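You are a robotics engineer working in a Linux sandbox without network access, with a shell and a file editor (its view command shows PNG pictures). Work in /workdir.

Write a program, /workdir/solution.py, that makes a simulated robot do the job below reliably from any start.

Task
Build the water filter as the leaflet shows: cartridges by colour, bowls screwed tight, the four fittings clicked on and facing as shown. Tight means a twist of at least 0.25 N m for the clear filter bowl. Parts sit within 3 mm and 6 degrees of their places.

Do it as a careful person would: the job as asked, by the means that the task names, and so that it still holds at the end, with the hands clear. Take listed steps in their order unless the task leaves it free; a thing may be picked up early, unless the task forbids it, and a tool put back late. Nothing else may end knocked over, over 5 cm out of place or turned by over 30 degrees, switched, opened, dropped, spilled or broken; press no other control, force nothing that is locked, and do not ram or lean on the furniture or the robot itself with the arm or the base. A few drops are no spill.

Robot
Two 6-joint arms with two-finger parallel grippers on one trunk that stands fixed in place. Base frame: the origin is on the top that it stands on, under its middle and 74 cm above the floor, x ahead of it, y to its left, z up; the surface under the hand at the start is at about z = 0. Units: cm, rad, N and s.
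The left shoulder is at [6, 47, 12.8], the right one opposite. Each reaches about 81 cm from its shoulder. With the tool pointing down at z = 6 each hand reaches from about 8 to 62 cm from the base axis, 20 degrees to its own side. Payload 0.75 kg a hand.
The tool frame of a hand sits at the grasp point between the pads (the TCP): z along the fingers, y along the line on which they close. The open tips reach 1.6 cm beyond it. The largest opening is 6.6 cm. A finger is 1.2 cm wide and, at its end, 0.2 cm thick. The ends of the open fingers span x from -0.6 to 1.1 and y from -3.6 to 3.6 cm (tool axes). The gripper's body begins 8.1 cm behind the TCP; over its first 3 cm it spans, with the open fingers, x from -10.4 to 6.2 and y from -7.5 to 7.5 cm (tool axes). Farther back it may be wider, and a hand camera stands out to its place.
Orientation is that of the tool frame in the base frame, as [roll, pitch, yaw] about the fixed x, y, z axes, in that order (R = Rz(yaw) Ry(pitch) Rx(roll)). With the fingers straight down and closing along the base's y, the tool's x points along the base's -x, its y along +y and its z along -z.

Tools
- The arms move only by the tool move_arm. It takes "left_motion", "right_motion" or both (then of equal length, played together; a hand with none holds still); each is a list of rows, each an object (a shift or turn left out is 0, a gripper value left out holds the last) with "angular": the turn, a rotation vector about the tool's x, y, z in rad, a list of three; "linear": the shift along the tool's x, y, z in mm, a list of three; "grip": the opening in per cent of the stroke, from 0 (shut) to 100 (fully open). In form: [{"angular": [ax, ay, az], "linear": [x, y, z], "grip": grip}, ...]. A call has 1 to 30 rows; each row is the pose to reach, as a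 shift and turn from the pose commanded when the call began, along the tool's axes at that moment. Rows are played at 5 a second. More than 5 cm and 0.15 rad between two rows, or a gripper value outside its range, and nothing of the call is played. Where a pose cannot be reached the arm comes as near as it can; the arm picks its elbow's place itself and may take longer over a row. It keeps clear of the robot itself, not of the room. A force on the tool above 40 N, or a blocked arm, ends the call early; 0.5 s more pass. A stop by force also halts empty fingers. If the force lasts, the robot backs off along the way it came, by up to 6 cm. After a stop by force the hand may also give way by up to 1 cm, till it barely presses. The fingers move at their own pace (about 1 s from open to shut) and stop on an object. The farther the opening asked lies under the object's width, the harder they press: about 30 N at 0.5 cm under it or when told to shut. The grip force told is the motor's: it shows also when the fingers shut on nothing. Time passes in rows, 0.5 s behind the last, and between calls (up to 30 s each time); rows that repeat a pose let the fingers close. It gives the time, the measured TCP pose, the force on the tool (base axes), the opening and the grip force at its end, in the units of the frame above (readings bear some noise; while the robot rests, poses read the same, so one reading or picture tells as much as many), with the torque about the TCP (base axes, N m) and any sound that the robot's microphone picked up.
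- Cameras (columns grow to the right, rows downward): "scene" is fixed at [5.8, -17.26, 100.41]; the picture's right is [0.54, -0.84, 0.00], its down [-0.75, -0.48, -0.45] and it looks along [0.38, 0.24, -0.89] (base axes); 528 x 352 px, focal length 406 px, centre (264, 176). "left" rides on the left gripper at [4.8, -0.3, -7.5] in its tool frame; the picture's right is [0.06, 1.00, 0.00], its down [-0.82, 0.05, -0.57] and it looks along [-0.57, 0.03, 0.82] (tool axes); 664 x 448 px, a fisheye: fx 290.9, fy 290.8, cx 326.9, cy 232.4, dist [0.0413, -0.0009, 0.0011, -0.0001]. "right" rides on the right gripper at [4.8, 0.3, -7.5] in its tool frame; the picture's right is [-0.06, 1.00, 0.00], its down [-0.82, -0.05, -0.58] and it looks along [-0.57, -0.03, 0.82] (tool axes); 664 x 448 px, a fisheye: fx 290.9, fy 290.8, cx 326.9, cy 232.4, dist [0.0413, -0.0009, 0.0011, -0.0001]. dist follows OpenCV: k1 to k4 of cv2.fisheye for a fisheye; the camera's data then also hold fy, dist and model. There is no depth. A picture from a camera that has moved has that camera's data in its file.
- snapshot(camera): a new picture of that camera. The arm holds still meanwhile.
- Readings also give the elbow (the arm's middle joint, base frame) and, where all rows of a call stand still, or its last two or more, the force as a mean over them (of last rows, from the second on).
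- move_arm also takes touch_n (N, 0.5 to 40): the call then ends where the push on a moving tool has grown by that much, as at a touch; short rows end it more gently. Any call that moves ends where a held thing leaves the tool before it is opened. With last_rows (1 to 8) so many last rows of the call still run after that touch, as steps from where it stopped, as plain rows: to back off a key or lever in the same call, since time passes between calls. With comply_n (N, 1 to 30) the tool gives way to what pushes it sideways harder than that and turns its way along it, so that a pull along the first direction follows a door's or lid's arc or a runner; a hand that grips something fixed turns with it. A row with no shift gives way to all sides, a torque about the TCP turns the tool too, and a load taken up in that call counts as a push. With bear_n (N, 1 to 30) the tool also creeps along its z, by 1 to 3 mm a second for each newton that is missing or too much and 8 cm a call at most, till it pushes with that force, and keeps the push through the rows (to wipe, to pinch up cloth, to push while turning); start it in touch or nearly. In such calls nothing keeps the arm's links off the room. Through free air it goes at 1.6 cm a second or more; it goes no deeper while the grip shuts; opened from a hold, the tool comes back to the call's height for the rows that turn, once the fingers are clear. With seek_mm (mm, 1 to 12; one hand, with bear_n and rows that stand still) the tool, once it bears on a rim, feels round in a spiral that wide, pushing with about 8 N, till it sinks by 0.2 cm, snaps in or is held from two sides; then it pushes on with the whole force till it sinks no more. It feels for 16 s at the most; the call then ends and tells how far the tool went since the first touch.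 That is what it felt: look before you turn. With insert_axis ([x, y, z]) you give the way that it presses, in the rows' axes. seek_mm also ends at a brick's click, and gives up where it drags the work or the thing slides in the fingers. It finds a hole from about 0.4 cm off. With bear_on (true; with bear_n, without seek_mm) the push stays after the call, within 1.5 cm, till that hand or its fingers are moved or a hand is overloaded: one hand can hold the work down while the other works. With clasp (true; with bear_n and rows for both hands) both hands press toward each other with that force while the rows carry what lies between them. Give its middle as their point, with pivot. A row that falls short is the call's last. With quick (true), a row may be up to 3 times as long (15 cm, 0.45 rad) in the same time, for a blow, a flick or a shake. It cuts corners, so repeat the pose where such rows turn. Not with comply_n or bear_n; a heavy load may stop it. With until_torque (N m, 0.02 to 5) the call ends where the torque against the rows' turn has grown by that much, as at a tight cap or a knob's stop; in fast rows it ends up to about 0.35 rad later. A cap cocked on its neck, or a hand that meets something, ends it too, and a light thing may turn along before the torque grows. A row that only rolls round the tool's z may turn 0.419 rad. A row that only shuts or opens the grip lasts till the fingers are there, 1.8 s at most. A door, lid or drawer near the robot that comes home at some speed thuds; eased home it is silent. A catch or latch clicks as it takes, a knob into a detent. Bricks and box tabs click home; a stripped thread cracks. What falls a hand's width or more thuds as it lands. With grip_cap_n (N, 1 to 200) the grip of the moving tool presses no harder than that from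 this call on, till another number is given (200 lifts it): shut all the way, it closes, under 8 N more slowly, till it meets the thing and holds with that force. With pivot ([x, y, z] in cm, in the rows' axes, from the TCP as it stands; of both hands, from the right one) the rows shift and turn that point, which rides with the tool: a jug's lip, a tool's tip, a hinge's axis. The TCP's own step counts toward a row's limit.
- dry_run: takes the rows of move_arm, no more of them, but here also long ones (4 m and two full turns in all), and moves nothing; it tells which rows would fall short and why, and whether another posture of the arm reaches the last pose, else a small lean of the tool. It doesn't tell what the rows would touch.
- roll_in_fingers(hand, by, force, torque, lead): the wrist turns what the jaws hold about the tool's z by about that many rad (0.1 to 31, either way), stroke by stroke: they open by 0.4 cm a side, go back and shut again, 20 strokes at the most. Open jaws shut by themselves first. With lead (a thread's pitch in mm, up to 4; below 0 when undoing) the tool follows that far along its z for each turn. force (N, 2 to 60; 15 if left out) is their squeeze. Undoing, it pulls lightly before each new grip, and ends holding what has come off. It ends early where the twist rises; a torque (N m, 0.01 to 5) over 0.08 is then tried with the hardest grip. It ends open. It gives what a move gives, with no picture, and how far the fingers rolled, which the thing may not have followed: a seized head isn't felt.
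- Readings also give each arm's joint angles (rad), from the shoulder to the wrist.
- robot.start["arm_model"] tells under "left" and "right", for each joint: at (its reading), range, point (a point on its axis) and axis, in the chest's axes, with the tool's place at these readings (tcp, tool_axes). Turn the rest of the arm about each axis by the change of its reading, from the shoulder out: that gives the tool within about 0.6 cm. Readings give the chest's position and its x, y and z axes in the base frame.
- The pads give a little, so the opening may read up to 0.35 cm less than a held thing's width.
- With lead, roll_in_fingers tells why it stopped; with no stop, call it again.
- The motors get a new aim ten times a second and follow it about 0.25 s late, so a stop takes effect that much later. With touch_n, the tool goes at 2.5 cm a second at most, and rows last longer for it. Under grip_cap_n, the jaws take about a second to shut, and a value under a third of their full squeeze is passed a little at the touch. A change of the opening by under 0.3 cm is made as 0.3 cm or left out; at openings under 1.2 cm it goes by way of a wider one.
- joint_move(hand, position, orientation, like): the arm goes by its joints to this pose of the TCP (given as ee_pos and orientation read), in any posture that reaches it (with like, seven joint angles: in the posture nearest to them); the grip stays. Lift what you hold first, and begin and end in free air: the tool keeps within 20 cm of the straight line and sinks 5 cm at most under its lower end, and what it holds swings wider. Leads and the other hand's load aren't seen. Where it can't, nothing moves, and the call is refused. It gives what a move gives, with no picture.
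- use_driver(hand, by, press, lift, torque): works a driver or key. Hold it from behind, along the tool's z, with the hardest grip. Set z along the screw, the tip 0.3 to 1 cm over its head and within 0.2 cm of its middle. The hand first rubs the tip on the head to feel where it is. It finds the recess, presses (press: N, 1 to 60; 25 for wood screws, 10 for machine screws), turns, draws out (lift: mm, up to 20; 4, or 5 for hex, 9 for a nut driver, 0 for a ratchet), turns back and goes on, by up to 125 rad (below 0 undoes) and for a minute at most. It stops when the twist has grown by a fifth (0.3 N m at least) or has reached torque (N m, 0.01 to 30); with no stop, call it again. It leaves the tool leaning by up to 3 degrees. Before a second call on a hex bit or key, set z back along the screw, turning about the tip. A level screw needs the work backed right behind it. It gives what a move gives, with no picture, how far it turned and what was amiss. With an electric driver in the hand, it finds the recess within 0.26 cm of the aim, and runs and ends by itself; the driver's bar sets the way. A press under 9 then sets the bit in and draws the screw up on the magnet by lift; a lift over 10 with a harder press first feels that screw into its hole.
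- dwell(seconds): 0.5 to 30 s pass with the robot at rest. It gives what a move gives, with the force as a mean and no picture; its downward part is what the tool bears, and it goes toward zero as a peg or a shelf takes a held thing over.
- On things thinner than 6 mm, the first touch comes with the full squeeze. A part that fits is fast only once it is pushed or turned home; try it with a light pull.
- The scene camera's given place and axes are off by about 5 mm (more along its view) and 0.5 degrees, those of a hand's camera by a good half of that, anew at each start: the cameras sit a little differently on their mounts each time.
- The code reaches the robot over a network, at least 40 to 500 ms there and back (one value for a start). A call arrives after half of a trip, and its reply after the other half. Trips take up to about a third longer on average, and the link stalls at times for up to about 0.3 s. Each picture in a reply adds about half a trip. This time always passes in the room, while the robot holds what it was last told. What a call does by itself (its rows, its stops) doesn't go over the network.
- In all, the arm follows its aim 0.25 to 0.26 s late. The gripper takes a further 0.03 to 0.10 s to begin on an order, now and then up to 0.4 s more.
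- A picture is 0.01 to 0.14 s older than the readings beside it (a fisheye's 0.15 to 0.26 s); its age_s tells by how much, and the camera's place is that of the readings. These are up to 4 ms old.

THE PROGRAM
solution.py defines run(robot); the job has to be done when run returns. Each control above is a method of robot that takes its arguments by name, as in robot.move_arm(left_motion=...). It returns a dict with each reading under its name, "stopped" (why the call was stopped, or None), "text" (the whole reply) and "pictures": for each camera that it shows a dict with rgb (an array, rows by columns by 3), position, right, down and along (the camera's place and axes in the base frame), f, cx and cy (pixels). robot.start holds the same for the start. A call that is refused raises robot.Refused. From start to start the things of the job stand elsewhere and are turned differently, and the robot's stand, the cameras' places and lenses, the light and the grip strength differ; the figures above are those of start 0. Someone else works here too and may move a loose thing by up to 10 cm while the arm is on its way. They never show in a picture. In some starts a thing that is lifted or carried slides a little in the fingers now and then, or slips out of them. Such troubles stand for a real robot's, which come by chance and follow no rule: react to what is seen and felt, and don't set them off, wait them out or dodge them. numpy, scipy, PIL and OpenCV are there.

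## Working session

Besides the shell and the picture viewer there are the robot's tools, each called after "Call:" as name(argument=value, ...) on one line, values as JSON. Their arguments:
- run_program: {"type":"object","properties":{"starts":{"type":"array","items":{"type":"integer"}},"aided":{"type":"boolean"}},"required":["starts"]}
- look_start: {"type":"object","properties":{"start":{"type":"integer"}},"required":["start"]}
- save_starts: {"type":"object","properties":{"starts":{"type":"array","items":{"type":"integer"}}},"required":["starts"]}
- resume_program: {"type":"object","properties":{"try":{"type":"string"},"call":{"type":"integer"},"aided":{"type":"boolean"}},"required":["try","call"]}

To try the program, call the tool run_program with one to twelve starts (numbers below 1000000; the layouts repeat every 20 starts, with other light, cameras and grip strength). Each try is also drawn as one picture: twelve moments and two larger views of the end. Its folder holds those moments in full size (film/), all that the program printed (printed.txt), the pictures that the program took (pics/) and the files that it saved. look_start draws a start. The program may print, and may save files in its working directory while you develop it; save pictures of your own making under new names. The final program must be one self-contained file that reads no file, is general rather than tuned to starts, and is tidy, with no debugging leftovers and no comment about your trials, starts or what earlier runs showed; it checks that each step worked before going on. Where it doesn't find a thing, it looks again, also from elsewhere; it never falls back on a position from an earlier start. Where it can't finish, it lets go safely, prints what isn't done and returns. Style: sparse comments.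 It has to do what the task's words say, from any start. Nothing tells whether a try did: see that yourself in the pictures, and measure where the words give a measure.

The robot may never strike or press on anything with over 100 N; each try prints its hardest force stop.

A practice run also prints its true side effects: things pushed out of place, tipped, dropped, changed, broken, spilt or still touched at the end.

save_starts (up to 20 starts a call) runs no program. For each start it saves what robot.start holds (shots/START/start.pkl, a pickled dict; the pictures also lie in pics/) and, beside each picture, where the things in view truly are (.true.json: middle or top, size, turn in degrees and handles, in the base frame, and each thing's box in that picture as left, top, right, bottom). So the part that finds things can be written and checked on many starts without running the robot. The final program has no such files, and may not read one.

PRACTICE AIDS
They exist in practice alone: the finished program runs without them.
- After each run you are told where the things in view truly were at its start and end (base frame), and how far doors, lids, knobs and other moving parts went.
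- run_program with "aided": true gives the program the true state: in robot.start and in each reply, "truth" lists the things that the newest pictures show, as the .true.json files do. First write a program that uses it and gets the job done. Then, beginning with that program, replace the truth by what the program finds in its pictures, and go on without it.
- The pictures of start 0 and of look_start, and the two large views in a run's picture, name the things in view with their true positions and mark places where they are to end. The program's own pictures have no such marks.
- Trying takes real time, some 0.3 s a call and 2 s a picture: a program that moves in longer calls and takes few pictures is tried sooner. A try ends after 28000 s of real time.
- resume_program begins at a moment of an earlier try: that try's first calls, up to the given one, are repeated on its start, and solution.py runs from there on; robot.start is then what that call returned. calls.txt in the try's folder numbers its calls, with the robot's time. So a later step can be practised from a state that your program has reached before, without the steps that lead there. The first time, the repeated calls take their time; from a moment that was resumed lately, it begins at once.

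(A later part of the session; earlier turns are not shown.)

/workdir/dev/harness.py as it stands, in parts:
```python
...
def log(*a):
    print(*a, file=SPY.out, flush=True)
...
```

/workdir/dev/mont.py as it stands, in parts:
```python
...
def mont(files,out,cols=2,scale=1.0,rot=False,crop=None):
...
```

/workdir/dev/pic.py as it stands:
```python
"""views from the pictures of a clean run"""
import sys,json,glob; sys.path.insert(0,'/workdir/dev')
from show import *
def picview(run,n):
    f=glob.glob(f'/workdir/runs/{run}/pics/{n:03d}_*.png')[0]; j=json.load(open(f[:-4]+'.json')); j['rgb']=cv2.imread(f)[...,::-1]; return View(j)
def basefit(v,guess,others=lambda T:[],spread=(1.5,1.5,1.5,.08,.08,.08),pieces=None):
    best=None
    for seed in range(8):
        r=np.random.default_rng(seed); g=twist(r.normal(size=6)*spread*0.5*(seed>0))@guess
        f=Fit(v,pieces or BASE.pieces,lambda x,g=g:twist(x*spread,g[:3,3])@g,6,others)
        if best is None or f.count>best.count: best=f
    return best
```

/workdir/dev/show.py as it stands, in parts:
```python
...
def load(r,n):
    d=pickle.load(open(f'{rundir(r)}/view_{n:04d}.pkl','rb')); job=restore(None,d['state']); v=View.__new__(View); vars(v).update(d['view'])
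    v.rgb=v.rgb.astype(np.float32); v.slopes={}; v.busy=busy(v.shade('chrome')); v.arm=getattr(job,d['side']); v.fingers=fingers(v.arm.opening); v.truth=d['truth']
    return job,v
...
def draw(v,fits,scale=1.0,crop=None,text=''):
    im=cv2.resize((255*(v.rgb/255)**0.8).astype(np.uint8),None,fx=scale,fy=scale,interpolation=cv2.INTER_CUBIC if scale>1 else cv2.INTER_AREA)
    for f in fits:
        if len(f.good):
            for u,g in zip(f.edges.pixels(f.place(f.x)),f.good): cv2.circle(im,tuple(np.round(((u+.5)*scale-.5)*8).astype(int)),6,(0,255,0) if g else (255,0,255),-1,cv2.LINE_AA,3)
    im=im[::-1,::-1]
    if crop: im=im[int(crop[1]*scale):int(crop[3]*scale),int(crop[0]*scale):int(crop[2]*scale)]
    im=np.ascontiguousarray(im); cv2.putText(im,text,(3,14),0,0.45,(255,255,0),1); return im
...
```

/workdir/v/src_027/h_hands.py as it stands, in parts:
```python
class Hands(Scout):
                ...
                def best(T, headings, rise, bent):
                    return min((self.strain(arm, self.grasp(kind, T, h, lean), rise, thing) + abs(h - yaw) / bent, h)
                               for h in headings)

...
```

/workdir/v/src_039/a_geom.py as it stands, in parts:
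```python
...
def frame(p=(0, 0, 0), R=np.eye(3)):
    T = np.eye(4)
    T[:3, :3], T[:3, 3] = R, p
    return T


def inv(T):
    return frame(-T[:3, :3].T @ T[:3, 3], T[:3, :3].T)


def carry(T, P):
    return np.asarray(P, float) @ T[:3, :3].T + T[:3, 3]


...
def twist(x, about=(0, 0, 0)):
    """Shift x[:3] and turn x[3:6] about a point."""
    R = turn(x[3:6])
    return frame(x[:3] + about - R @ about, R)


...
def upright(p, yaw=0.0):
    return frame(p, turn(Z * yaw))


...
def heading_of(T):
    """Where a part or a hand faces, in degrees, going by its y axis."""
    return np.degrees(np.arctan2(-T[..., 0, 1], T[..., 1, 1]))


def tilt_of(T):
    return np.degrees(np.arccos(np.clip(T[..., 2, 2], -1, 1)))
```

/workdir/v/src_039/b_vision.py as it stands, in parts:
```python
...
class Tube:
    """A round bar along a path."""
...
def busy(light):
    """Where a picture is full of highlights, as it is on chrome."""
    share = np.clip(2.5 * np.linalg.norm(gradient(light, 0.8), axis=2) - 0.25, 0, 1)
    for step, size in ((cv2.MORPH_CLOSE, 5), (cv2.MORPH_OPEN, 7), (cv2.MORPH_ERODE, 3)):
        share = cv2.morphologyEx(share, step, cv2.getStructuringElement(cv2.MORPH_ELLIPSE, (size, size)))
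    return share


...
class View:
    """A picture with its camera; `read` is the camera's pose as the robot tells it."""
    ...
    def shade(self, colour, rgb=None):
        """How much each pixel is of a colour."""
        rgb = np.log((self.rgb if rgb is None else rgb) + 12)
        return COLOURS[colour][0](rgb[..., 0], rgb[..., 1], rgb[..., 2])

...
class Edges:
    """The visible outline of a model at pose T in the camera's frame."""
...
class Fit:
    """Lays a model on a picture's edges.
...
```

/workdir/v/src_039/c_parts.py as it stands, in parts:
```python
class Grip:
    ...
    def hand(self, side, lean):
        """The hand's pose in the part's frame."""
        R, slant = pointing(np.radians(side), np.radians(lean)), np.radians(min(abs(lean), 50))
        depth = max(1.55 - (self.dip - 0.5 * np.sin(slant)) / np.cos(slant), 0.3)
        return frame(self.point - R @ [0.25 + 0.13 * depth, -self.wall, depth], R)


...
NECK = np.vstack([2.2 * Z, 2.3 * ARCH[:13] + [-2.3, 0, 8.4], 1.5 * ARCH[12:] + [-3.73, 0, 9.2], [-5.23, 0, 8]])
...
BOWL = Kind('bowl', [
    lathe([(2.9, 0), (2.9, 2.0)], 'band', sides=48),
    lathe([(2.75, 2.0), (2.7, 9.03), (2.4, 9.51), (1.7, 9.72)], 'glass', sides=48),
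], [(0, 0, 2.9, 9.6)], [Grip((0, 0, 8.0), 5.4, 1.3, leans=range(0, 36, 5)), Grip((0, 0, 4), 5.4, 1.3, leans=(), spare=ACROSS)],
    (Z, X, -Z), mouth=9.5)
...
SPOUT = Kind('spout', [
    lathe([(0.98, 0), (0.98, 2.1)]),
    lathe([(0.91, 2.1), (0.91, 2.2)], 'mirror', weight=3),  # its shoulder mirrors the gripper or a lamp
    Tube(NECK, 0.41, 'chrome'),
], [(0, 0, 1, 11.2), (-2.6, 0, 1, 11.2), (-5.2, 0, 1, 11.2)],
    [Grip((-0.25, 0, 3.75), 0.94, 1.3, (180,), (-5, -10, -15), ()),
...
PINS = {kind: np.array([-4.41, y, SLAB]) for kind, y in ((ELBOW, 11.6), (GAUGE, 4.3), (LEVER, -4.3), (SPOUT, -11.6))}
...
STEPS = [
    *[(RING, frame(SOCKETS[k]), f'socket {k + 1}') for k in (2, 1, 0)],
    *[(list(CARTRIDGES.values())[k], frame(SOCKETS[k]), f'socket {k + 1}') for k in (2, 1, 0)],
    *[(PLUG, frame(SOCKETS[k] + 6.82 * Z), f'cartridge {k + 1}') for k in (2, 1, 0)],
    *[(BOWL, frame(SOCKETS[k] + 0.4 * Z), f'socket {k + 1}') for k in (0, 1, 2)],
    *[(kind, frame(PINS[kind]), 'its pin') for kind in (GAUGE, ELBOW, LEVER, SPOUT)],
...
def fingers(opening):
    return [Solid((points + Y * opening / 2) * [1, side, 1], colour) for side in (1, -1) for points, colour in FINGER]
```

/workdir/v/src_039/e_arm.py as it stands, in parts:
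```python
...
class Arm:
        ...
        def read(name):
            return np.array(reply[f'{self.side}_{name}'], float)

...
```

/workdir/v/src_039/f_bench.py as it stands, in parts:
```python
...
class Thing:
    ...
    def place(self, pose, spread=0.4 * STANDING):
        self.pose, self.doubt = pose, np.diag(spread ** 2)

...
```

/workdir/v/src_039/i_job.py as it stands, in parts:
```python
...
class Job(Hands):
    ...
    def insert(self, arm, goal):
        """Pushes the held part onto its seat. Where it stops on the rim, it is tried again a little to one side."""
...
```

View /workdir/v/a.png

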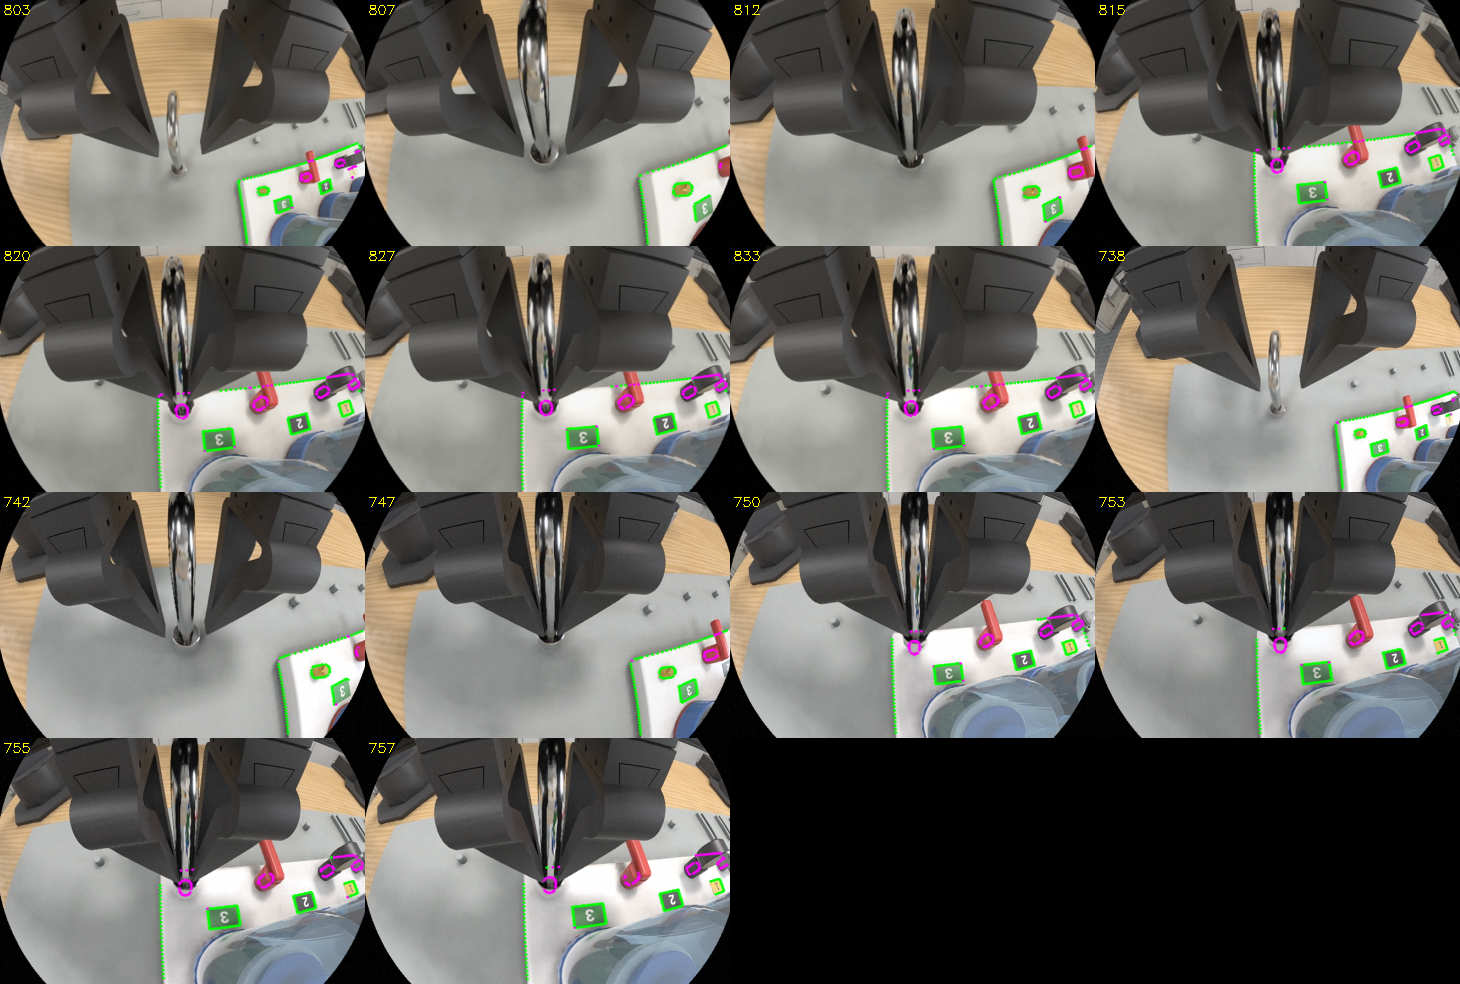

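```bash
cd /workdir; for f in runs/03[4-8]_*/log.txt; do n=$(grep -c "PLACE spout" $f); if [ $n -gt 0 ]; then echo "== $f"; awk '/PLACE spout/{p=1} /REVIEW spout|!!/{if(p)print substr($0,1,150); p=0} p&&/ offset /{sub(/.*->/,"off");printf "%s ",$0} p&&/ press /{printf "PRESS "} p&&/ align /{printf "ALIGNED "}' $f; fi; done | cut -c1-520 | head -70
```

```text
== runs/034_start0/log.txt
off [0.04 0.04 2.49] off [0.04 0.08 1.77] ALIGNED off [ 0.09 -0.07  0.6 ] off [0.04 0.01 0.61] PRESS off [0.08 0.08 0.32] off [0.08 0.08 0.32] 200 REVIEW spout [-0.16 -0.01  0.19] tilt 0.8 yaw -0.5 truth None base [39.85 -2.65  1.15] [('water filter base', [40.4, -2.5, 3.3], -89.0, 0)]
== runs/034_start1/log.txt
off [ 0.05 -0.08  2.51] off [0.03 0.01 1.74] ALIGNED off [0.02 0.03 0.59] off [0.04 0.   0.59] PRESS off [0.15 0.07 0.32] off [0.15 0.07 0.32] 194 REVIEW spout [-0.29 -0.08  0.14] tilt 1.3 yaw 0.4 truth None base [35.18 -2.35 -2.57] [('water filter base', [34.7, -2.5, 3.3], -93.0, 0)]
== runs/034_start2/log.txt
off [-0.04 -0.02  2.45] off [-0.02  0.01  1.74] ALIGNED off [-0.02  0.02  0.66] off [-0.01 -0.02  0.68] PRESS off [0.11 0.04 0.31] off [0.11 0.04 0.31] 239 REVIEW spout [-0.26 -0.06  0.14] tilt 1.0 yaw 0.1 truth None base [39.8  -0.67  1.75] [('water filter base', [39.8, -0.5, 3.3], -88.0, 0)]
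== runs/034_start3/log.txt
!! 185 pick: Trouble the spout is not seen in the hand
off [ 0.07 -0.07  2.5 ] off [ 0.05 -0.09  1.69] ALIGNED off [ 0.02 -0.05  0.71] off [ 0.05 -0.05  0.69] PRESS off [0.13 0.02 0.29] off [0.13 0.02 0.29] 233 REVIEW spout [-0.23 -0.07  0.15] tilt 1.0 yaw 1.7 truth None base [34.73 -3.8  -0.39] [('water filter base', [34.3, -3.6, 3.3], -90.0, 0)]
== runs/034_start4/log.txt
off [-0.04 -0.04  2.5 ] off [-0.08 -0.09  1.72] ALIGNED off [ 0.03 -0.04  0.64] off [ 0.02 -0.04  0.65] PRESS off [0.07 0.02 0.25] off [0.07 0.02 0.25] 202 REVIEW spout [-0.24 -0.01  0.13] tilt 1.2 yaw -1.7 truth None base [39.6  -0.18 -2.41] [('water filter base', [39.9, 0.3, 3.3], -92.0, 0)]
== runs/034_start5/log.txt
off [-0.07  0.04  2.51] off [-0.13 -0.03  1.78] ALIGNED off [-0.   -0.03  0.56] off [-0.02 -0.    0.57] PRESS off [0.09 0.05 0.26] off [0.09 0.05 0.26] 196 REVIEW spout [-0.27 -0.06  0.12] tilt 1.2 yaw 0.6 truth None base [35.73 -3.76  1.07] [('water filter base', [35.9, -3.4, 3.3], -89.0, 0)]
== runs/034_start6/log.txt
off [-0.12 -0.02  2.4 ] off [-0.08 -0.04  1.71] ALIGNED off [0.03 0.07 0.8 ] off [ 0.03 -0.    0.8 ] PRESS off [0.08 0.   0.17] off [0.08 0.   0.17] 207 REVIEW spout [0.06 0.01 0.14] tilt 0.6 yaw -0.5 truth None base [40.37  0.07 -1.01] [('water filter base', [39.8, -0.4, 3.3], -91.0, 0)]
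== runs/034_start7/log.txt
off [-0.03 -0.03  2.56] off [0.03 0.05 1.95] ALIGNED off [0.02 0.01 0.63] off [0.02 0.02 0.64] PRESS off [0.06 0.01 0.19] off [0.06 0.01 0.19] 202 REVIEW spout [ 0.06 -0.01  0.13] tilt 0.4 yaw 0.2 truth None base [34.98 -3.15  1.87] [('water filter base', [34.8, -3.4, 3.3], -88.0, 0)]
== runs/035_start11/log.txt
off [ 0.2  -0.01  2.63] off [-0.05  0.08  1.77] ALIGNED off [0.01 0.02 0.65] off [-0.03  0.02  0.66] PRESS off [0.12 0.05 0.48] off [0.12 0.05 0.48] 174 REVIEW spout [-0.24 -0.06  0.19] tilt 1.0 yaw 0.1 truth None base [38.91 -2.45  1.19] [('water filter base', [39.4, -2.5, 3.3], -88.0, 0)]
== runs/035_start6/log.txt
!! 151 advance: Trouble test drop of spout
off [ 0.07 -0.1   2.45] off [-0.12 -0.07  1.56] ALIGNED off [-0.08  0.05  0.63] off [-0.15 -0.03  0.66] PRESS off [-0.11  0.01  0.12] off [-0.11  0.01  0.12] 200 REVIEW spout [-0.28 -0.06  0.18] tilt 1.2 yaw 0.2 truth None base [40.53 -0.12 -0.92] [('water filter base', [39.9, -0.3, 3.3], -91.0, 0)]
== runs/035_start7/log.txt
!! 147 advance: Trouble test drop of spout
== runs/038_start0/log.txt
!! 149 advance: Trouble test drop of spout
!! 234 align: Trouble the spout is not seen in the hand
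!! 289 align: Trouble the spout is not seen in the hand
off [-0.29  0.04  1.89] off [-0.17  0.12  1.44] ALIGNED off [-0.13  0.01  0.97] off [-0.17  0.16  1.01] PRESS off [-0.02  0.03 -0.15] off [-0.02  0.03 -0.15] 476 REVIEW spout [-0.15  0.02  0.53] tilt 2.9 yaw -1.6 truth None base [39.87 -2.64  1.2 ] [('water filter base', [40.4, -2.5, 3.3], -89.0, 0)]
off [-0.22  0.03  2.41] off [-0.    0.03  1.6 ] ALIGNED off [-0.04 -0.08  0.55] off [-0.05  0.03  0.56] PRESS off [0.02 0.07 0.43] off [0.02 0.07 0.43] 508 REVIEW spout [-0.63 -0.34  0.17] tilt 5.4 yaw 2.1 truth None base [39.87 -2.67  1.21] [('water filter base', [40.4, -2.5, 3.3], -89.0, 0)]
== runs/038_start1/log.txt
!! 147 advance: Trouble test drop of spout
off [ 0.14 -0.06  2.46] off [-0.01  0.01  1.7 ] ALIGNED off [0.04 0.05 0.6 ] off [ 0.08 -0.02  0.61] PRESS off [0.1  0.02 0.24] off [0.1  0.02 0.24] 177 REVIEW spout [-0.25 -0.05  0.2 ] tilt 1.0 yaw -1.7 truth None base [35.22 -2.35 -2.52] [('water filter base', [34.8, -2.5, 3.3], -93.0, 0)]
== runs/038_start11/log.txt
off [ 0.07 -0.05  2.65] off [0.02 0.02 1.8 ] ALIGNED off [ 0.08 -0.01  0.8 ] off [ 0.03 -0.03  0.79] PRESS off [0.05 0.04 0.33] off [0.05 0.04 0.33] 170 REVIEW spout [-0.17 -0.04  0.49] tilt 0.5 yaw -1.5 truth None base [38.9  -2.44  1.25] [('water filter base', [39.4, -2.5, 3.3], -89.0, 0)]
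== runs/038_start2/log.txt
!! 154 advance: Trouble test drop of spout
!! 205 align: Trouble the spout is not seen in the hand
== runs/038_start3/log.txt
!! 150 advance: Trouble test drop of spout
!! 237 align: Trouble the spout is not seen in the hand
== runs/038_start4/log.txt
!! 152 advance: Trouble test drop of spout
!! 263 align: Trouble the spout is not seen in the hand
!! 373 align: Trouble the spout is not seen in the hand
!! 414 align: Trouble the spout is not seen in the hand
!! 464 align: Trouble the spout is not seen in the hand
!! 505 align: Trouble the spout is not seen in the hand
!! 548 align: Trouble the spout is not seen in the hand
!! 598 align: Trouble the spout is not seen in the hand
!! 637 align: Trouble the spout is not seen in the hand
!! 672 travel: Trouble the spout left the fingers
!! 727 align: Trouble the spout is not seen in the hand
== runs/038_start5/log.txt
!! 153 advance: Trouble test drop of spout
off [ 0.11 -0.04  2.64] off [0.08 0.04 1.78] ALIGNED off [ 0.12 -0.04  0.75] off [ 0.1  -0.04  0.74] PRESS off [0.12 0.04 0.27] off [0.12 0.04 0.27] 187 REVIEW spout [-0.18 -0.02  0.25] tilt 0.8 yaw 0.8 truth None base [35.71 -3.75  1.05] [('water filter base', [35.9, -3.5, 3.3], -89.0, 0)]
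== runs/038_start7/log.txt
!! 151 advance: Trouble test drop of spout
off [ 0.02 -0.08  2.57] off [-0.02  0.02  1.73] ALIGNED off [0.03 0.01 0.66] off [0.06 0.06 0.68] PRESS off [0.06 0.06 0.29] off [0.06 0.06 0.29] 181 REVIEW spout [-0.25 -0.03  0.28] tilt 1.1 yaw -0.1 truth None base [34.99 -3.16  1.85] [('water filter base', [34.7, -3.4, 3.3], -88.0, 0)]
```

```bash
cd /workdir; cat > /tmp/s29.py <<'E'
import sys; sys.path.insert(0,'/workdir/dev')
from pic import *
ims=[]
told=frame((4.8,0.3,-7.5),Rotation.from_matrix(np.array([[-0.06,1,0],[-0.82,-0.05,-0.58],[-0.57,-0.03,0.82]]).T).as_matrix())
for run,b,ns in (('039_start29',(31.4,-1.0),(803,807,812,815,820,827,833)),('039_start27',(36,-5),(738,742,747,750,753,755,757))):
    g=None
    fs=sorted(glob.glob(f'runs/{run}/pics/0[3-5]*_right.png')); best=None
    for f in fs[:5]:
        v=picview(run,int(f.split('/')[-1][:3])); sp=np.array([0.3,0.3,0.35,0.005,0.005,0.005])
        fit=Fit(v,fingers(6.6),lambda x:twist(x*sp)@inv(told),6,lambda T:[])
        if best is None or fit.share>best[0]: best=fit.share,inv(fit.place(fit.x))
    mount=best[1]; print('mount',best[0],mount[:3,3])
    pose_=upright((-9,-21.5,0),0)@SPOUT.rest; doubt=np.diag((np.array([.8,.8,.13,.006,.006,.05]))**2); hold=None
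    for k,n in enumerate(ns):
        v=picview(run,n)
        B=upright((*b,1),0) if g is None else g
        oth=lambda T:[(fingers(1),inv(mount))]+[(BOWL.pieces,T@s[1]) for s in STEPS if s[0] is BOWL]
        f=basefit(v,inv(v.read)@B,oth); T=f.place(f.x); g=v.read@T
        if k<2:
            root=np.linalg.cholesky(doubt); mid=carry(pose_,SPOUT.middle); P=pose_
            s=Fit(v,SPOUT.pieces,lambda x:T@twist(root@x,mid)@P,6,lambda T:[(fingers(2.74),inv(mount))]); pose_=twist(root@s.x,mid)@P; doubt=root@s.cov@root.T+np.diag(np.array([.25,.25,.08,.004,.004,.01])**2)
            print(n,f'{s.share:.2f} {s.count:.0f}',pose_[:3,3],f't{tilt_of(pose_):.1f} h{heading_of(pose_):.1f}')
            hold=mount@T@pose_
            if k==1: hold=inv(SPOUT.grips[0].hand(180,-10)); hold=frame(hold[:3,3],(mount@T@pose_)[:3,:3])
        else:
            play=0.25*SPOUT.grips[0].play; H=hold
            s=Fit(v,SPOUT.grips[0].pieces,lambda x:inv(mount)@twist(x*play)@H,6,lambda T:[(fingers(0.85),inv(mount))]); hold=twist(s.x*play)@H
            off=inv(T)@inv(mount)@hold
            print(n,f'{s.share:.2f} {s.count:.0f}','hold',hold[:3,3],'off',off[:3,3]-PINS[SPOUT],f't{tilt_of(off):.1f}',off[:3,2])
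        im=draw(v,[f,s],2.2,(252,230,412,380),str(n)); ims.append(im)
mont(ims,'/workdir/v/a.png',cols=4)
E
python3 /tmp/s29.py
```

```text
mount 1.0 [ 4.64 -0.08 -7.91]
803 0.66 98 [ -8.99 -21.6    0.1 ] t5.6 h-2.4
807 0.71 147 [ -8.99 -21.6    0.18] t5.6 h-2.4
812 0.71 51 hold [ 0.43 -0.03  4.08] off [-4.39 -9.96  0.2 ] t5.1 [-0.09 -0.02  1.  ]
815 0.69 54 hold [ 0.47 -0.08  4.09] off [ 0.18 -0.01  2.58] t0.7 [ 0.01 -0.01  1.  ]
820 0.64 54 hold [ 0.55 -0.09  4.11] off [0.14 0.02 1.83] t0.6 [ 0.01 -0.01  1.  ]
827 0.69 54 hold [ 0.48 -0.09  4.12] off [0.32 0.08 1.54] t1.0 [ 0.02 -0.01  1.  ]
833 0.70 57 hold [ 0.49 -0.09  4.13] off [0.31 0.08 1.56] t1.4 [ 0.02 -0.01  1.  ]
mount 1.0 [ 5.49  0.29 -7.99]
738 0.66 95 [ -8.99 -21.59   0.1 ] t5.6 h-2.7
742 0.71 145 [ -8.96 -21.58   0.27] t5.8 h-2.3
747 1.00 57 hold [ 0.13 -0.04  4.05] off [ -4.56 -10.01   0.15] t6.0 [-0.1  -0.02  0.99]
750 0.89 51 hold [ 0.14 -0.04  4.05] off [0.02 0.11 2.59] t0.7 [-0.   -0.01  1.  ]
753 0.85 51 hold [ 0.14 -0.04  4.04] off [-0.03  0.03  1.7 ] t0.7 [ 0.   -0.01  1.  ]
755 0.85 51 hold [ 0.15 -0.04  4.03] off [-0.02  0.02  0.75] t0.9 [ 0.01 -0.01  1.  ]
757 0.95 57 hold [ 0.14 -0.03  4.03] off [0.05 0.08 0.28] t1.1 [-0.   -0.02  1.  ]
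```

View /workdir/v/a.png

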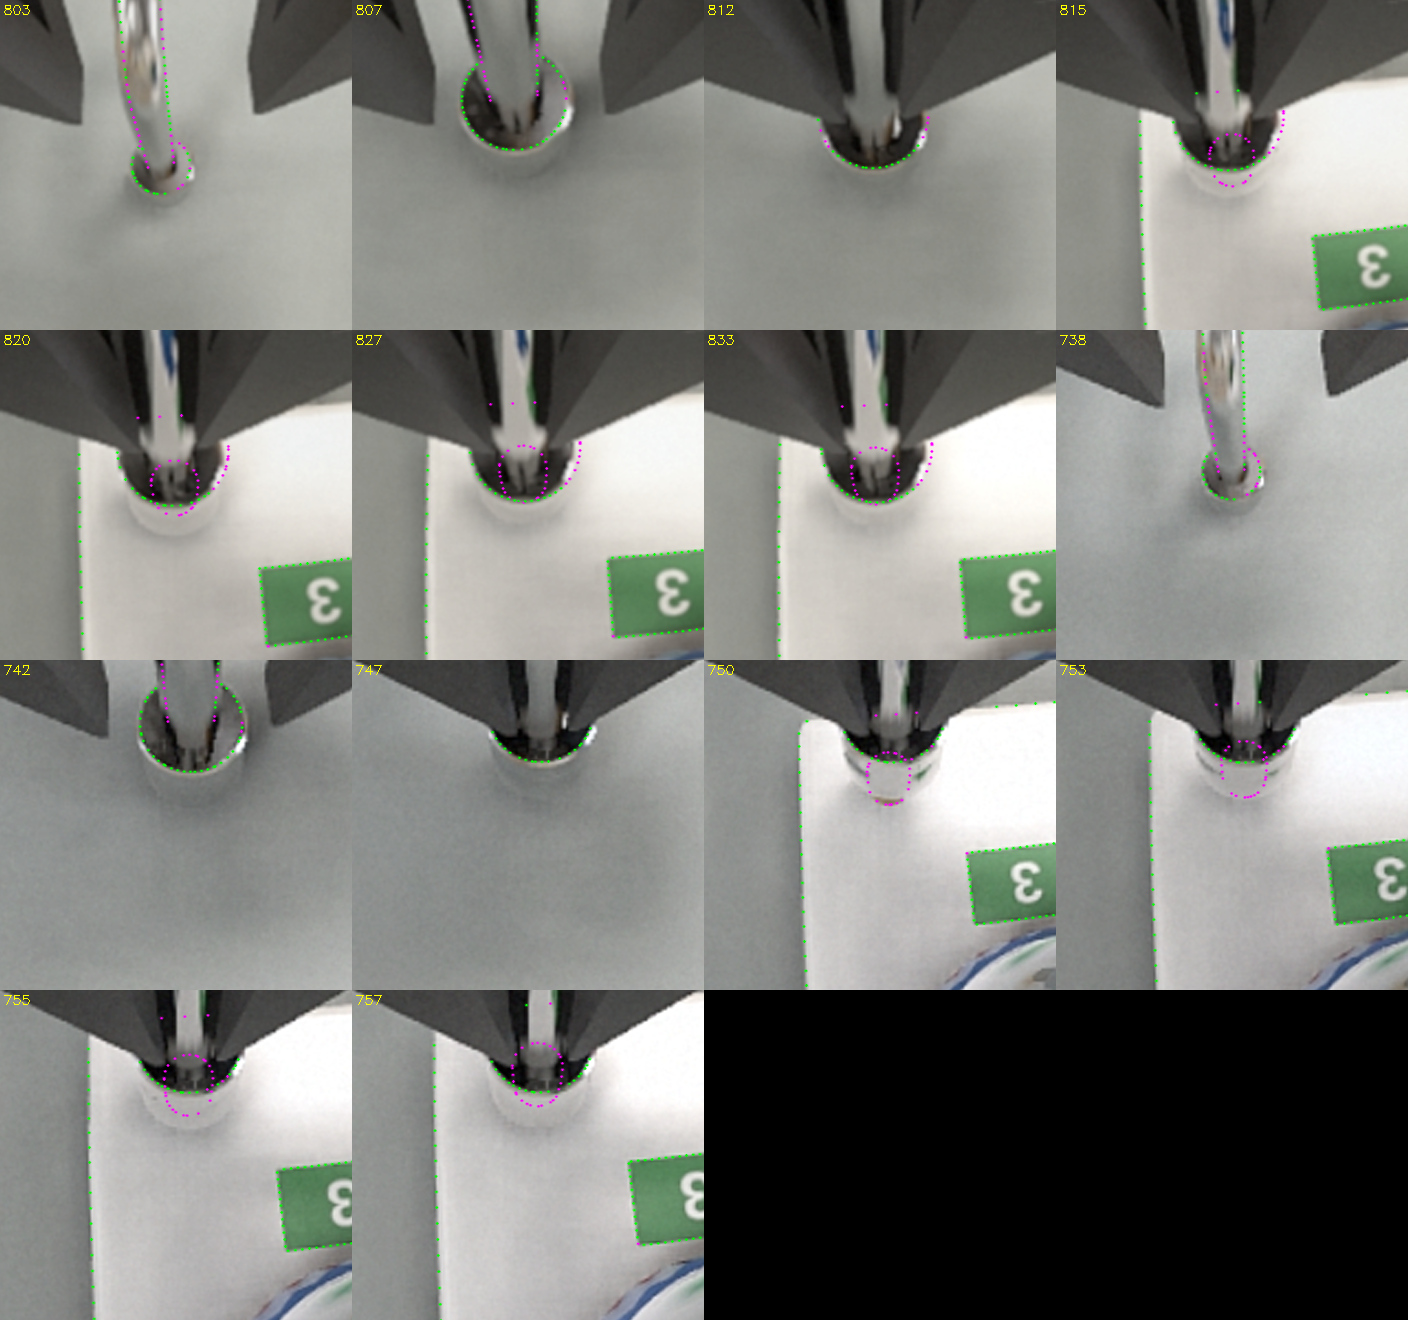

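```bash
cd /workdir; python3 - <<'E'
s=open('/tmp/s29.py').read()
s=s.replace("im=draw(v,[f,s],2.2,(252,230,412,380),str(n)); ims.append(im)","""T2=inv(mount)@hold if k>=2 else T@pose_
        e=Edges(v,[Tube(NECK,0.47,'red')],T2); im=v.rgb[...,::-1].astype(np.uint8).copy(); im=cv2.resize(im,None,fx=2,fy=2,interpolation=cv2.INTER_CUBIC)
        for u in e.uv: cv2.circle(im,tuple((2*u+.5).astype(int)),1,(0,0,255),-1)
        im=im[200:,560:780].copy(); cv2.putText(im,str(n),(4,16),0,0.6,(0,255,255),2); ims.append(im)""").replace('cols=4','cols=7')
exec(s)
E
```

```text
mount 1.0 [ 4.64 -0.08 -7.91]
803 0.66 98 [ -8.99 -21.6    0.1 ] t5.6 h-2.4
807 0.71 147 [ -8.99 -21.6    0.18] t5.6 h-2.4
812 0.71 51 hold [ 0.43 -0.03  4.08] off [-4.39 -9.96  0.2 ] t5.1 [-0.09 -0.02  1.  ]
815 0.69 54 hold [ 0.47 -0.08  4.09] off [ 0.18 -0.01  2.58] t0.7 [ 0.01 -0.01  1.  ]
820 0.64 54 hold [ 0.55 -0.09  4.11] off [0.14 0.02 1.83] t0.6 [ 0.01 -0.01  1.  ]
827 0.69 54 hold [ 0.48 -0.09  4.12] off [0.32 0.08 1.54] t1.0 [ 0.02 -0.01  1.  ]
833 0.70 57 hold [ 0.49 -0.09  4.13] off [0.31 0.08 1.56] t1.4 [ 0.02 -0.01  1.  ]
mount 1.0 [ 5.49  0.29 -7.99]
738 0.66 95 [ -8.99 -21.59   0.1 ] t5.6 h-2.7
742 0.71 145 [ -8.96 -21.58   0.27] t5.8 h-2.3
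747 1.00 57 hold [ 0.13 -0.04  4.05] off [ -4.56 -10.01   0.15] t6.0 [-0.1  -0.02  0.99]
750 0.89 51 hold [ 0.14 -0.04  4.05] off [0.02 0.11 2.59] t0.7 [-0.   -0.01  1.  ]
753 0.85 51 hold [ 0.14 -0.04  4.04] off [-0.03  0.03  1.7 ] t0.7 [ 0.   -0.01  1.  ]
755 0.85 51 hold [ 0.15 -0.04  4.03] off [-0.02  0.02  0.75] t0.9 [ 0.01 -0.01  1.  ]
757 0.95 57 hold [ 0.14 -0.03  4.03] off [0.05 0.08 0.28] t1.1 [-0.   -0.02  1.  ]
```

View /workdir/v/a.png

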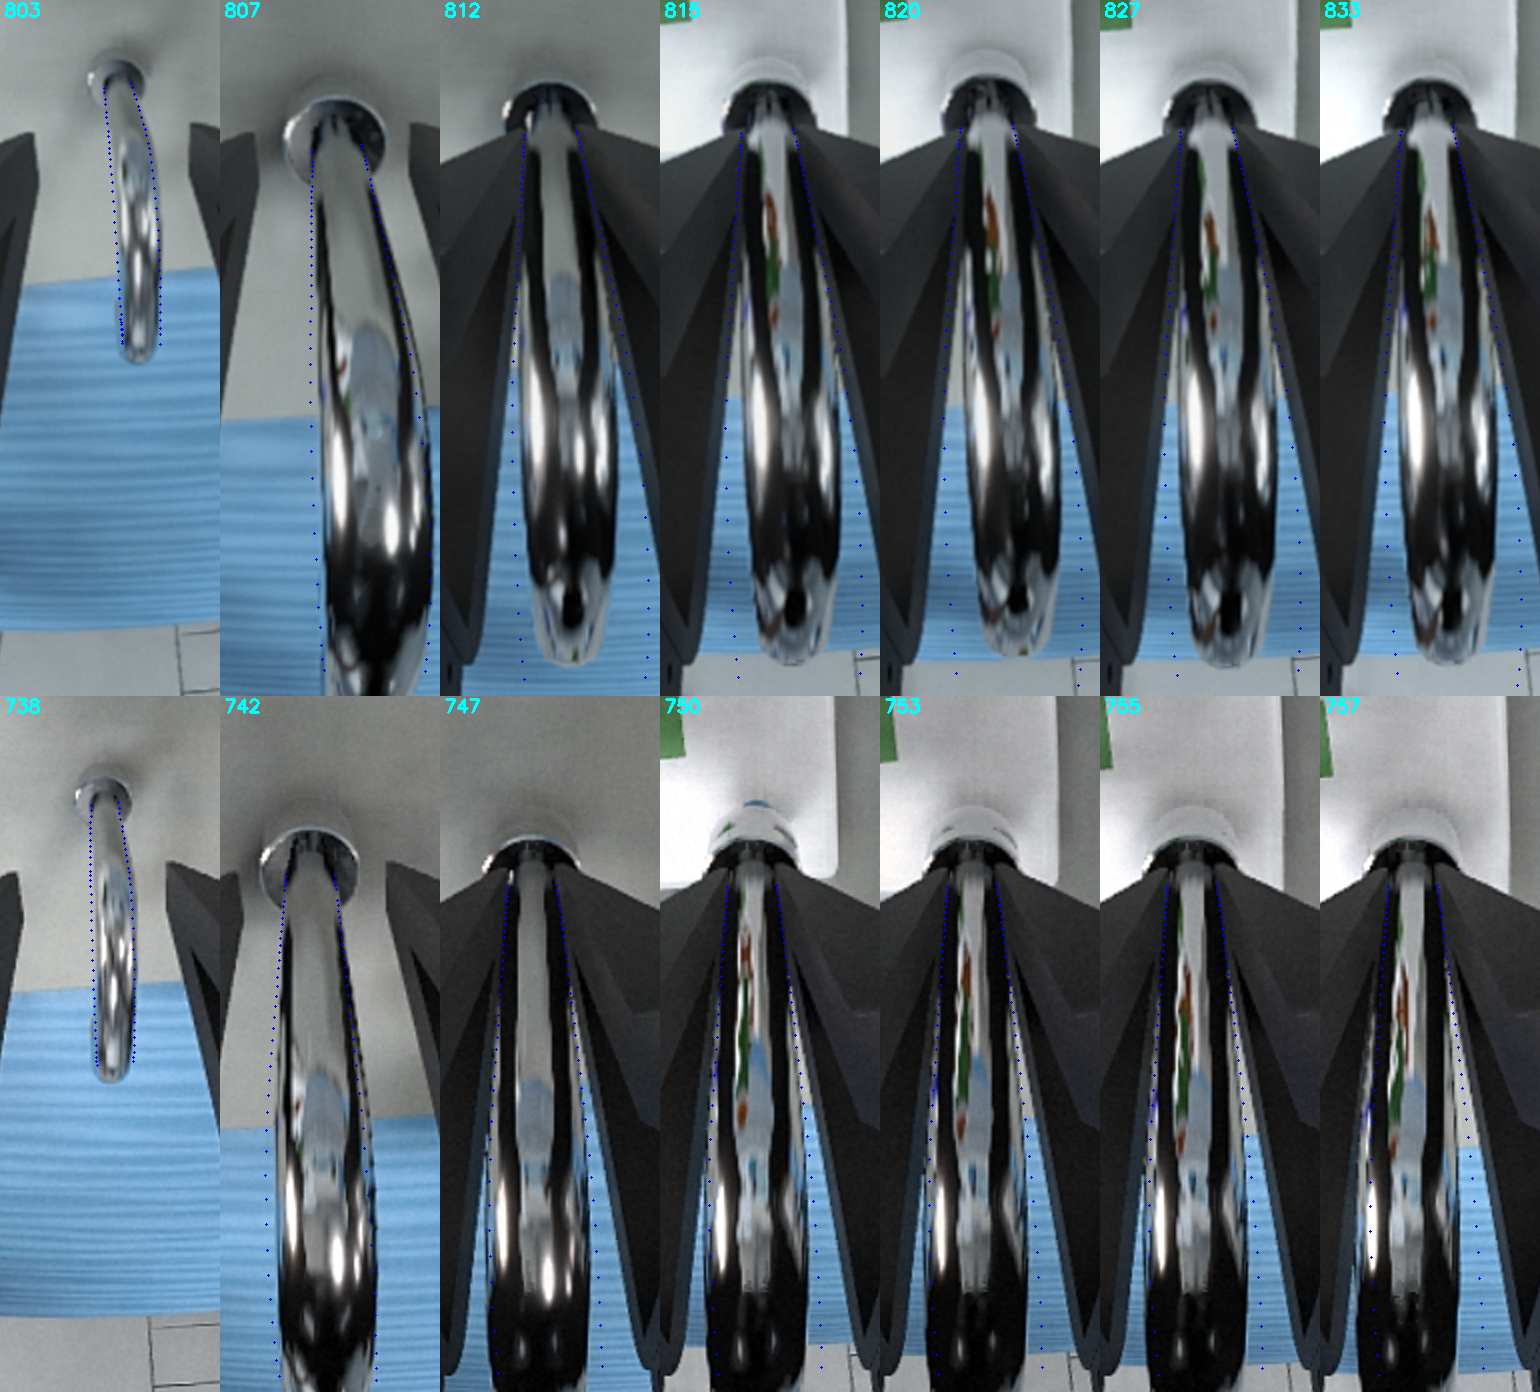

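```bash
cd /workdir; cat dev/show.py | cut -c1-200 | head -50; cat > /tmp/held.py <<'E'
import sys; sys.path.insert(0,'/workdir/dev')
from pic import *
import re
# gather in-hand views of the spout: (name, view, mount, hold, opening)
out=[]
for f in sorted(glob.glob('runs/03[1-8]_*/log.txt')):
    r=f.split('/')[1]; L=open(f).read()
    if 'held' not in L: continue
    got=0
    for m in re.finditer(r'# (\d+) \S+ \S+ snapshot[^\n]*\n((?:      fit[^\n]*\n)+)   held',L):
        if ' spout ' not in m.group(2).split('\n')[-2]: continue
        n=int(m.group(1))
        try: job,v=load(r,n)
        except Exception as e: continue
        a=v.arm
        if a.held and a.grasp is SPOUT.grips[0]:
            got+=1
            if got in (1,3): out.append((f'{r[1:3]}_{r[9:]}:{n}',{'rgb':v.rgb.astype(np.uint8),'f':v.f,'c':v.c,'dist':v.dist},a.mount,a.hold,a.opening))
pickle.dump(out,open('/tmp/held.pkl','wb')); print(len(out),[o[0] for o in out]); print(np.array([[*o[3][:3,3],o[4]] for o in out]).T)
E
python3 /tmp/held.py
```

```text
import sys; sys.path.insert(0,'/workdir/dev')
from vis import *
import os
exec(open('/workdir/dev/harness.py').read().split('_look = Arm.look')[0])
def rundir(r): return sorted(glob.glob(f'/workdir/runs/{int(r):03d}_*'))[0] if str(r).isdigit() else '/workdir/runs/'+r
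def load(r,n):
    d=pickle.load(open(f'{rundir(r)}/view_{n:04d}.pkl','rb')); job=restore(None,d['state']); v=View.__new__(View); vars(v).update(d['view'])
    v.rgb=v.rgb.astype(np.float32); v.slopes={}; v.busy=busy(v.shade('chrome')); v.arm=getattr(job,d['side']); v.fingers=fingers(v.arm.opening); v.truth=d['truth']
    return job,v
def numbers(r): return [int(f[-8:-4]) for f in sorted(glob.glob(f'{rundir(r)}/view_*.pkl'))]
def picture(r,n,scale=1.0,crop=None,dots=True,gamma=0.8):
    d=pickle.load(open(f'{rundir(r)}/view_{n:04d}.pkl','rb')); im=(255*(d['view']['rgb']/255)**gamma).astype(np.uint8)
    im=cv2.resize(im,None,fx=scale,fy=scale,interpolation=cv2.INTER_CUBIC if scale>1 else cv2.INTER_AREA); f=f'{rundir(r)}/fits_{n:04d}.pkl'
    if dots and os.path.exists(f):
        for name,uv,good in pickle.load(open(f,'rb')):
            for u,g in zip(uv,good): cv2.circle(im,tuple(np.round(((u+.5)*scale-.5)*8).astype(int)),6,(0,255,0) if g else (255,0,255),-1,cv2.LINE_AA,3)
    im=im[::-1,::-1]
    if crop: im=im[int(crop[1]*scale):int(crop[3]*scale),int(crop[0]*scale):int(crop[2]*scale)]
    im=np.ascontiguousarray(im); cv2.putText(im,str(n),(3,14),0,0.5,(255,255,0),1); return im
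def draw(v,fits,scale=1.0,crop=None,text=''):
    im=cv2.resize((255*(v.rgb/255)**0.8).astype(np.uint8),None,fx=scale,fy=scale,interpolation=cv2.INTER_CUBIC if scale>1 else cv2.INTER_AREA)
    for f in fits:
        if len(f.good):
            for u,g in zip(f.edges.pixels(f.place(f.x)),f.good): cv2.circle(im,tuple(np.round(((u+.5)*scale-.5)*8).astype(int)),6,(0,255,0) if g else (255,0,255),-1,cv2.LINE_AA,3)
    im=im[::-1,::-1]
    if crop: im=im[int(crop[1]*scale):int(crop[3]*scale),int(crop[0]*scale):int(crop[2]*scale)]
    im=np.ascontiguousarray(im); cv2.putText(im,text,(3,14),0,0.45,(255,255,0),1); return im
if __name__=='__main__':
    import argparse
    p=argparse.ArgumentParser(); p.add_argument('run'); p.add_argument('n',nargs='*',type=int); p.add_argument('-s',type=float,default=0.8); p.add_argument('-c',type=int,default=3); p.add_argument('--
    a=p.parse_args(); N=numbers(a.run)
    ns=[n if n in N else min(N,key=lambda m:abs(m-n)) for n in a.n] or N
    mont([picture(a.run,n,a.s,a.crop,not a.p) for n in ns],f'/workdir/v/{a.o}.png',cols=min(a.c,len(ns)))
18 ['35_11:159', '35_11:165', '35_6:149', '35_6:186', '35_7:144', '38_0:145', '38_0:494', '38_1:144', '38_1:167', '38_11:157', '38_11:163', '38_2:150', '38_3:147', '38_4:148', '38_5:150', '38_5:173', '38_7:148', '38_7:170']
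[[ 0.23  0.46  0.09  0.15  0.13  0.08  0.4   0.14  0.23  0.09  0.16  0.26  0.28  0.25  0.25  0.2   0.18  0.27]
 [ 0.    0.01 -0.   -0.02  0.   -0.   -0.04 -0.   -0.01 -0.    0.   -0.    0.   -0.   -0.   -0.    0.    0.  ]
 [ 4.05  4.06  4.14  4.14  4.05  4.11  3.95  4.15  4.07  4.13  4.13  4.13  4.08  4.04  4.07  4.09  4.03  4.04]
 [ 0.87  0.87  0.88  0.88  0.86  0.87  0.87  0.9   0.9   0.87  0.87  0.86  0.87  0.88  0.86  0.86  0.86  0.86]]
```

```bash
cd /workdir; cat > /tmp/held2.py <<'E'
import sys; sys.path.insert(0,'/workdir/dev')
from pic import *
from multiprocessing import Pool
told=frame((4.8,0.3,-7.5),Rotation.from_matrix(np.array([[-0.06,1,0],[-0.82,-0.05,-0.58],[-0.57,-0.03,0.82]]).T).as_matrix())
def one(st):
    run=f'039_start{st}'; out=[]
    fs=sorted(glob.glob(f'runs/{run}/pics/*_right.json'),key=lambda f:int(f.split('/')[-1].split('_')[0])); N=[int(f.split('/')[-1].split('_')[0]) for f in fs]; J=[json.load(open(f)) for f in fs]
    ks=[k for k in range(len(N)) if N[k]>650 and J[k]['along'][0]<-0.3 and abs(J[k]['along'][1])<0.2]
    if not ks: return []
    ns=N[ks[0]:ks[0]+5]; best=None
    for n in N[1:5]:
        v=picview(run,n); sp=np.array([0.3,0.3,0.35,0.005,0.005,0.005])
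        fit=Fit(v,fingers(6.6),lambda x:twist(x*sp)@inv(told),6,lambda T:[])
        if best is None or fit.share>best[0]: best=fit.share,inv(fit.place(fit.x))
    mount=best[1]; pose_=upright((-9,-21.5,0),0)@SPOUT.rest
    v=picview(run,ns[1]); B=upright((v.read[0,3]+6.4,v.read[1,3]+22,1),0)
    f=basefit(v,inv(v.read)@B,lambda T:[(fingers(2.7),inv(mount))]+[(BOWL.pieces,T@s[1]) for s in STEPS if s[0] is BOWL]); T=f.place(f.x)
    hold=mount@T@pose_; hold=frame((0.2,0,4.08),hold[:3,:3]); axis=hold[:3,2]; hold=twist(np.r_[0,0,0,axis[1]*np.cross(Y,axis)],carry(hold,SPOUT.grips[0].point))@hold
    hold[1,3]=0; print(st,ns,round(f.share,2),int(f.count),round(180-tilt_of(hold),1),flush=True)
    for n in (ns[2],ns[4]):
        v=picview(run,n); out.append((f'39_{st}:{n}',{'rgb':v.rgb.astype(np.uint8),'f':v.f,'c':v.c,'dist':v.dist},mount,hold,0.87))
    return out
R=Pool(2).map(one,[s for s in range(20,32) if s!=23],1)
old=[o for o in pickle.load(open('/tmp/held.pkl','rb')) if not o[0].startswith('39')]
pickle.dump(old+[o for r in R for o in r],open('/tmp/held.pkl','wb'))
E
python3 /tmp/held2.py; cat > /tmp/held3.py <<'E'
import sys; sys.path.insert(0,'/workdir/dev')
from pic import *
H=pickle.load(open('/tmp/held.pkl','rb'))
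def mk(d):
    v=View.__new__(View); vars(v).update(d); v.rgb=v.rgb.astype(np.float32); v.size=np.array([664,448]); v.fisheye=True; v.slopes={}; v.busy=busy(v.shade('chrome')); return v
if __name__=='__main__':
    ims=[]
    for name,d,mount,hold,op in H:
        v=mk(d); e=Edges(v,[Tube(NECK,0.41,'red')],inv(mount)@hold); im=v.rgb.astype(np.uint8).copy()
        for u in e.uv: cv2.circle(im,tuple((u+.5).astype(int)),1,(255,0,0),-1)
        im=im[110:,270:390].copy(); cv2.putText(im,name,(2,12),0,0.4,(255,255,0),1); ims.append(im)
    mont(ims,'/workdir/v/a.png',cols=14)
E
python3 /tmp/held3.py
```

```text
21 [795, 799, 806, 809, 814] 0.97 49 5.6
20 [841, 845, 850, 853, 856] 0.92 74 4.4
22 [803, 807, 812, 815, 818] 1.0 66 5.6
24 [789, 793, 798, 801, 804] 1.0 59 5.1
25 [746, 750, 757, 760, 763] 0.93 75 4.2
26 [869, 871, 879, 882, 887] 0.96 68 5.3
27 [738, 742, 747, 750, 753] 0.87 71 4.0
28 [757, 761, 766, 769, 773] 0.99 55 5.4
30 [808, 812, 820, 823, 827] 0.98 64 5.2
29 [803, 807, 812, 815, 820] 0.96 68 5.5
31 [803, 805, 810, 813, 816] 0.86 73 4.2
```

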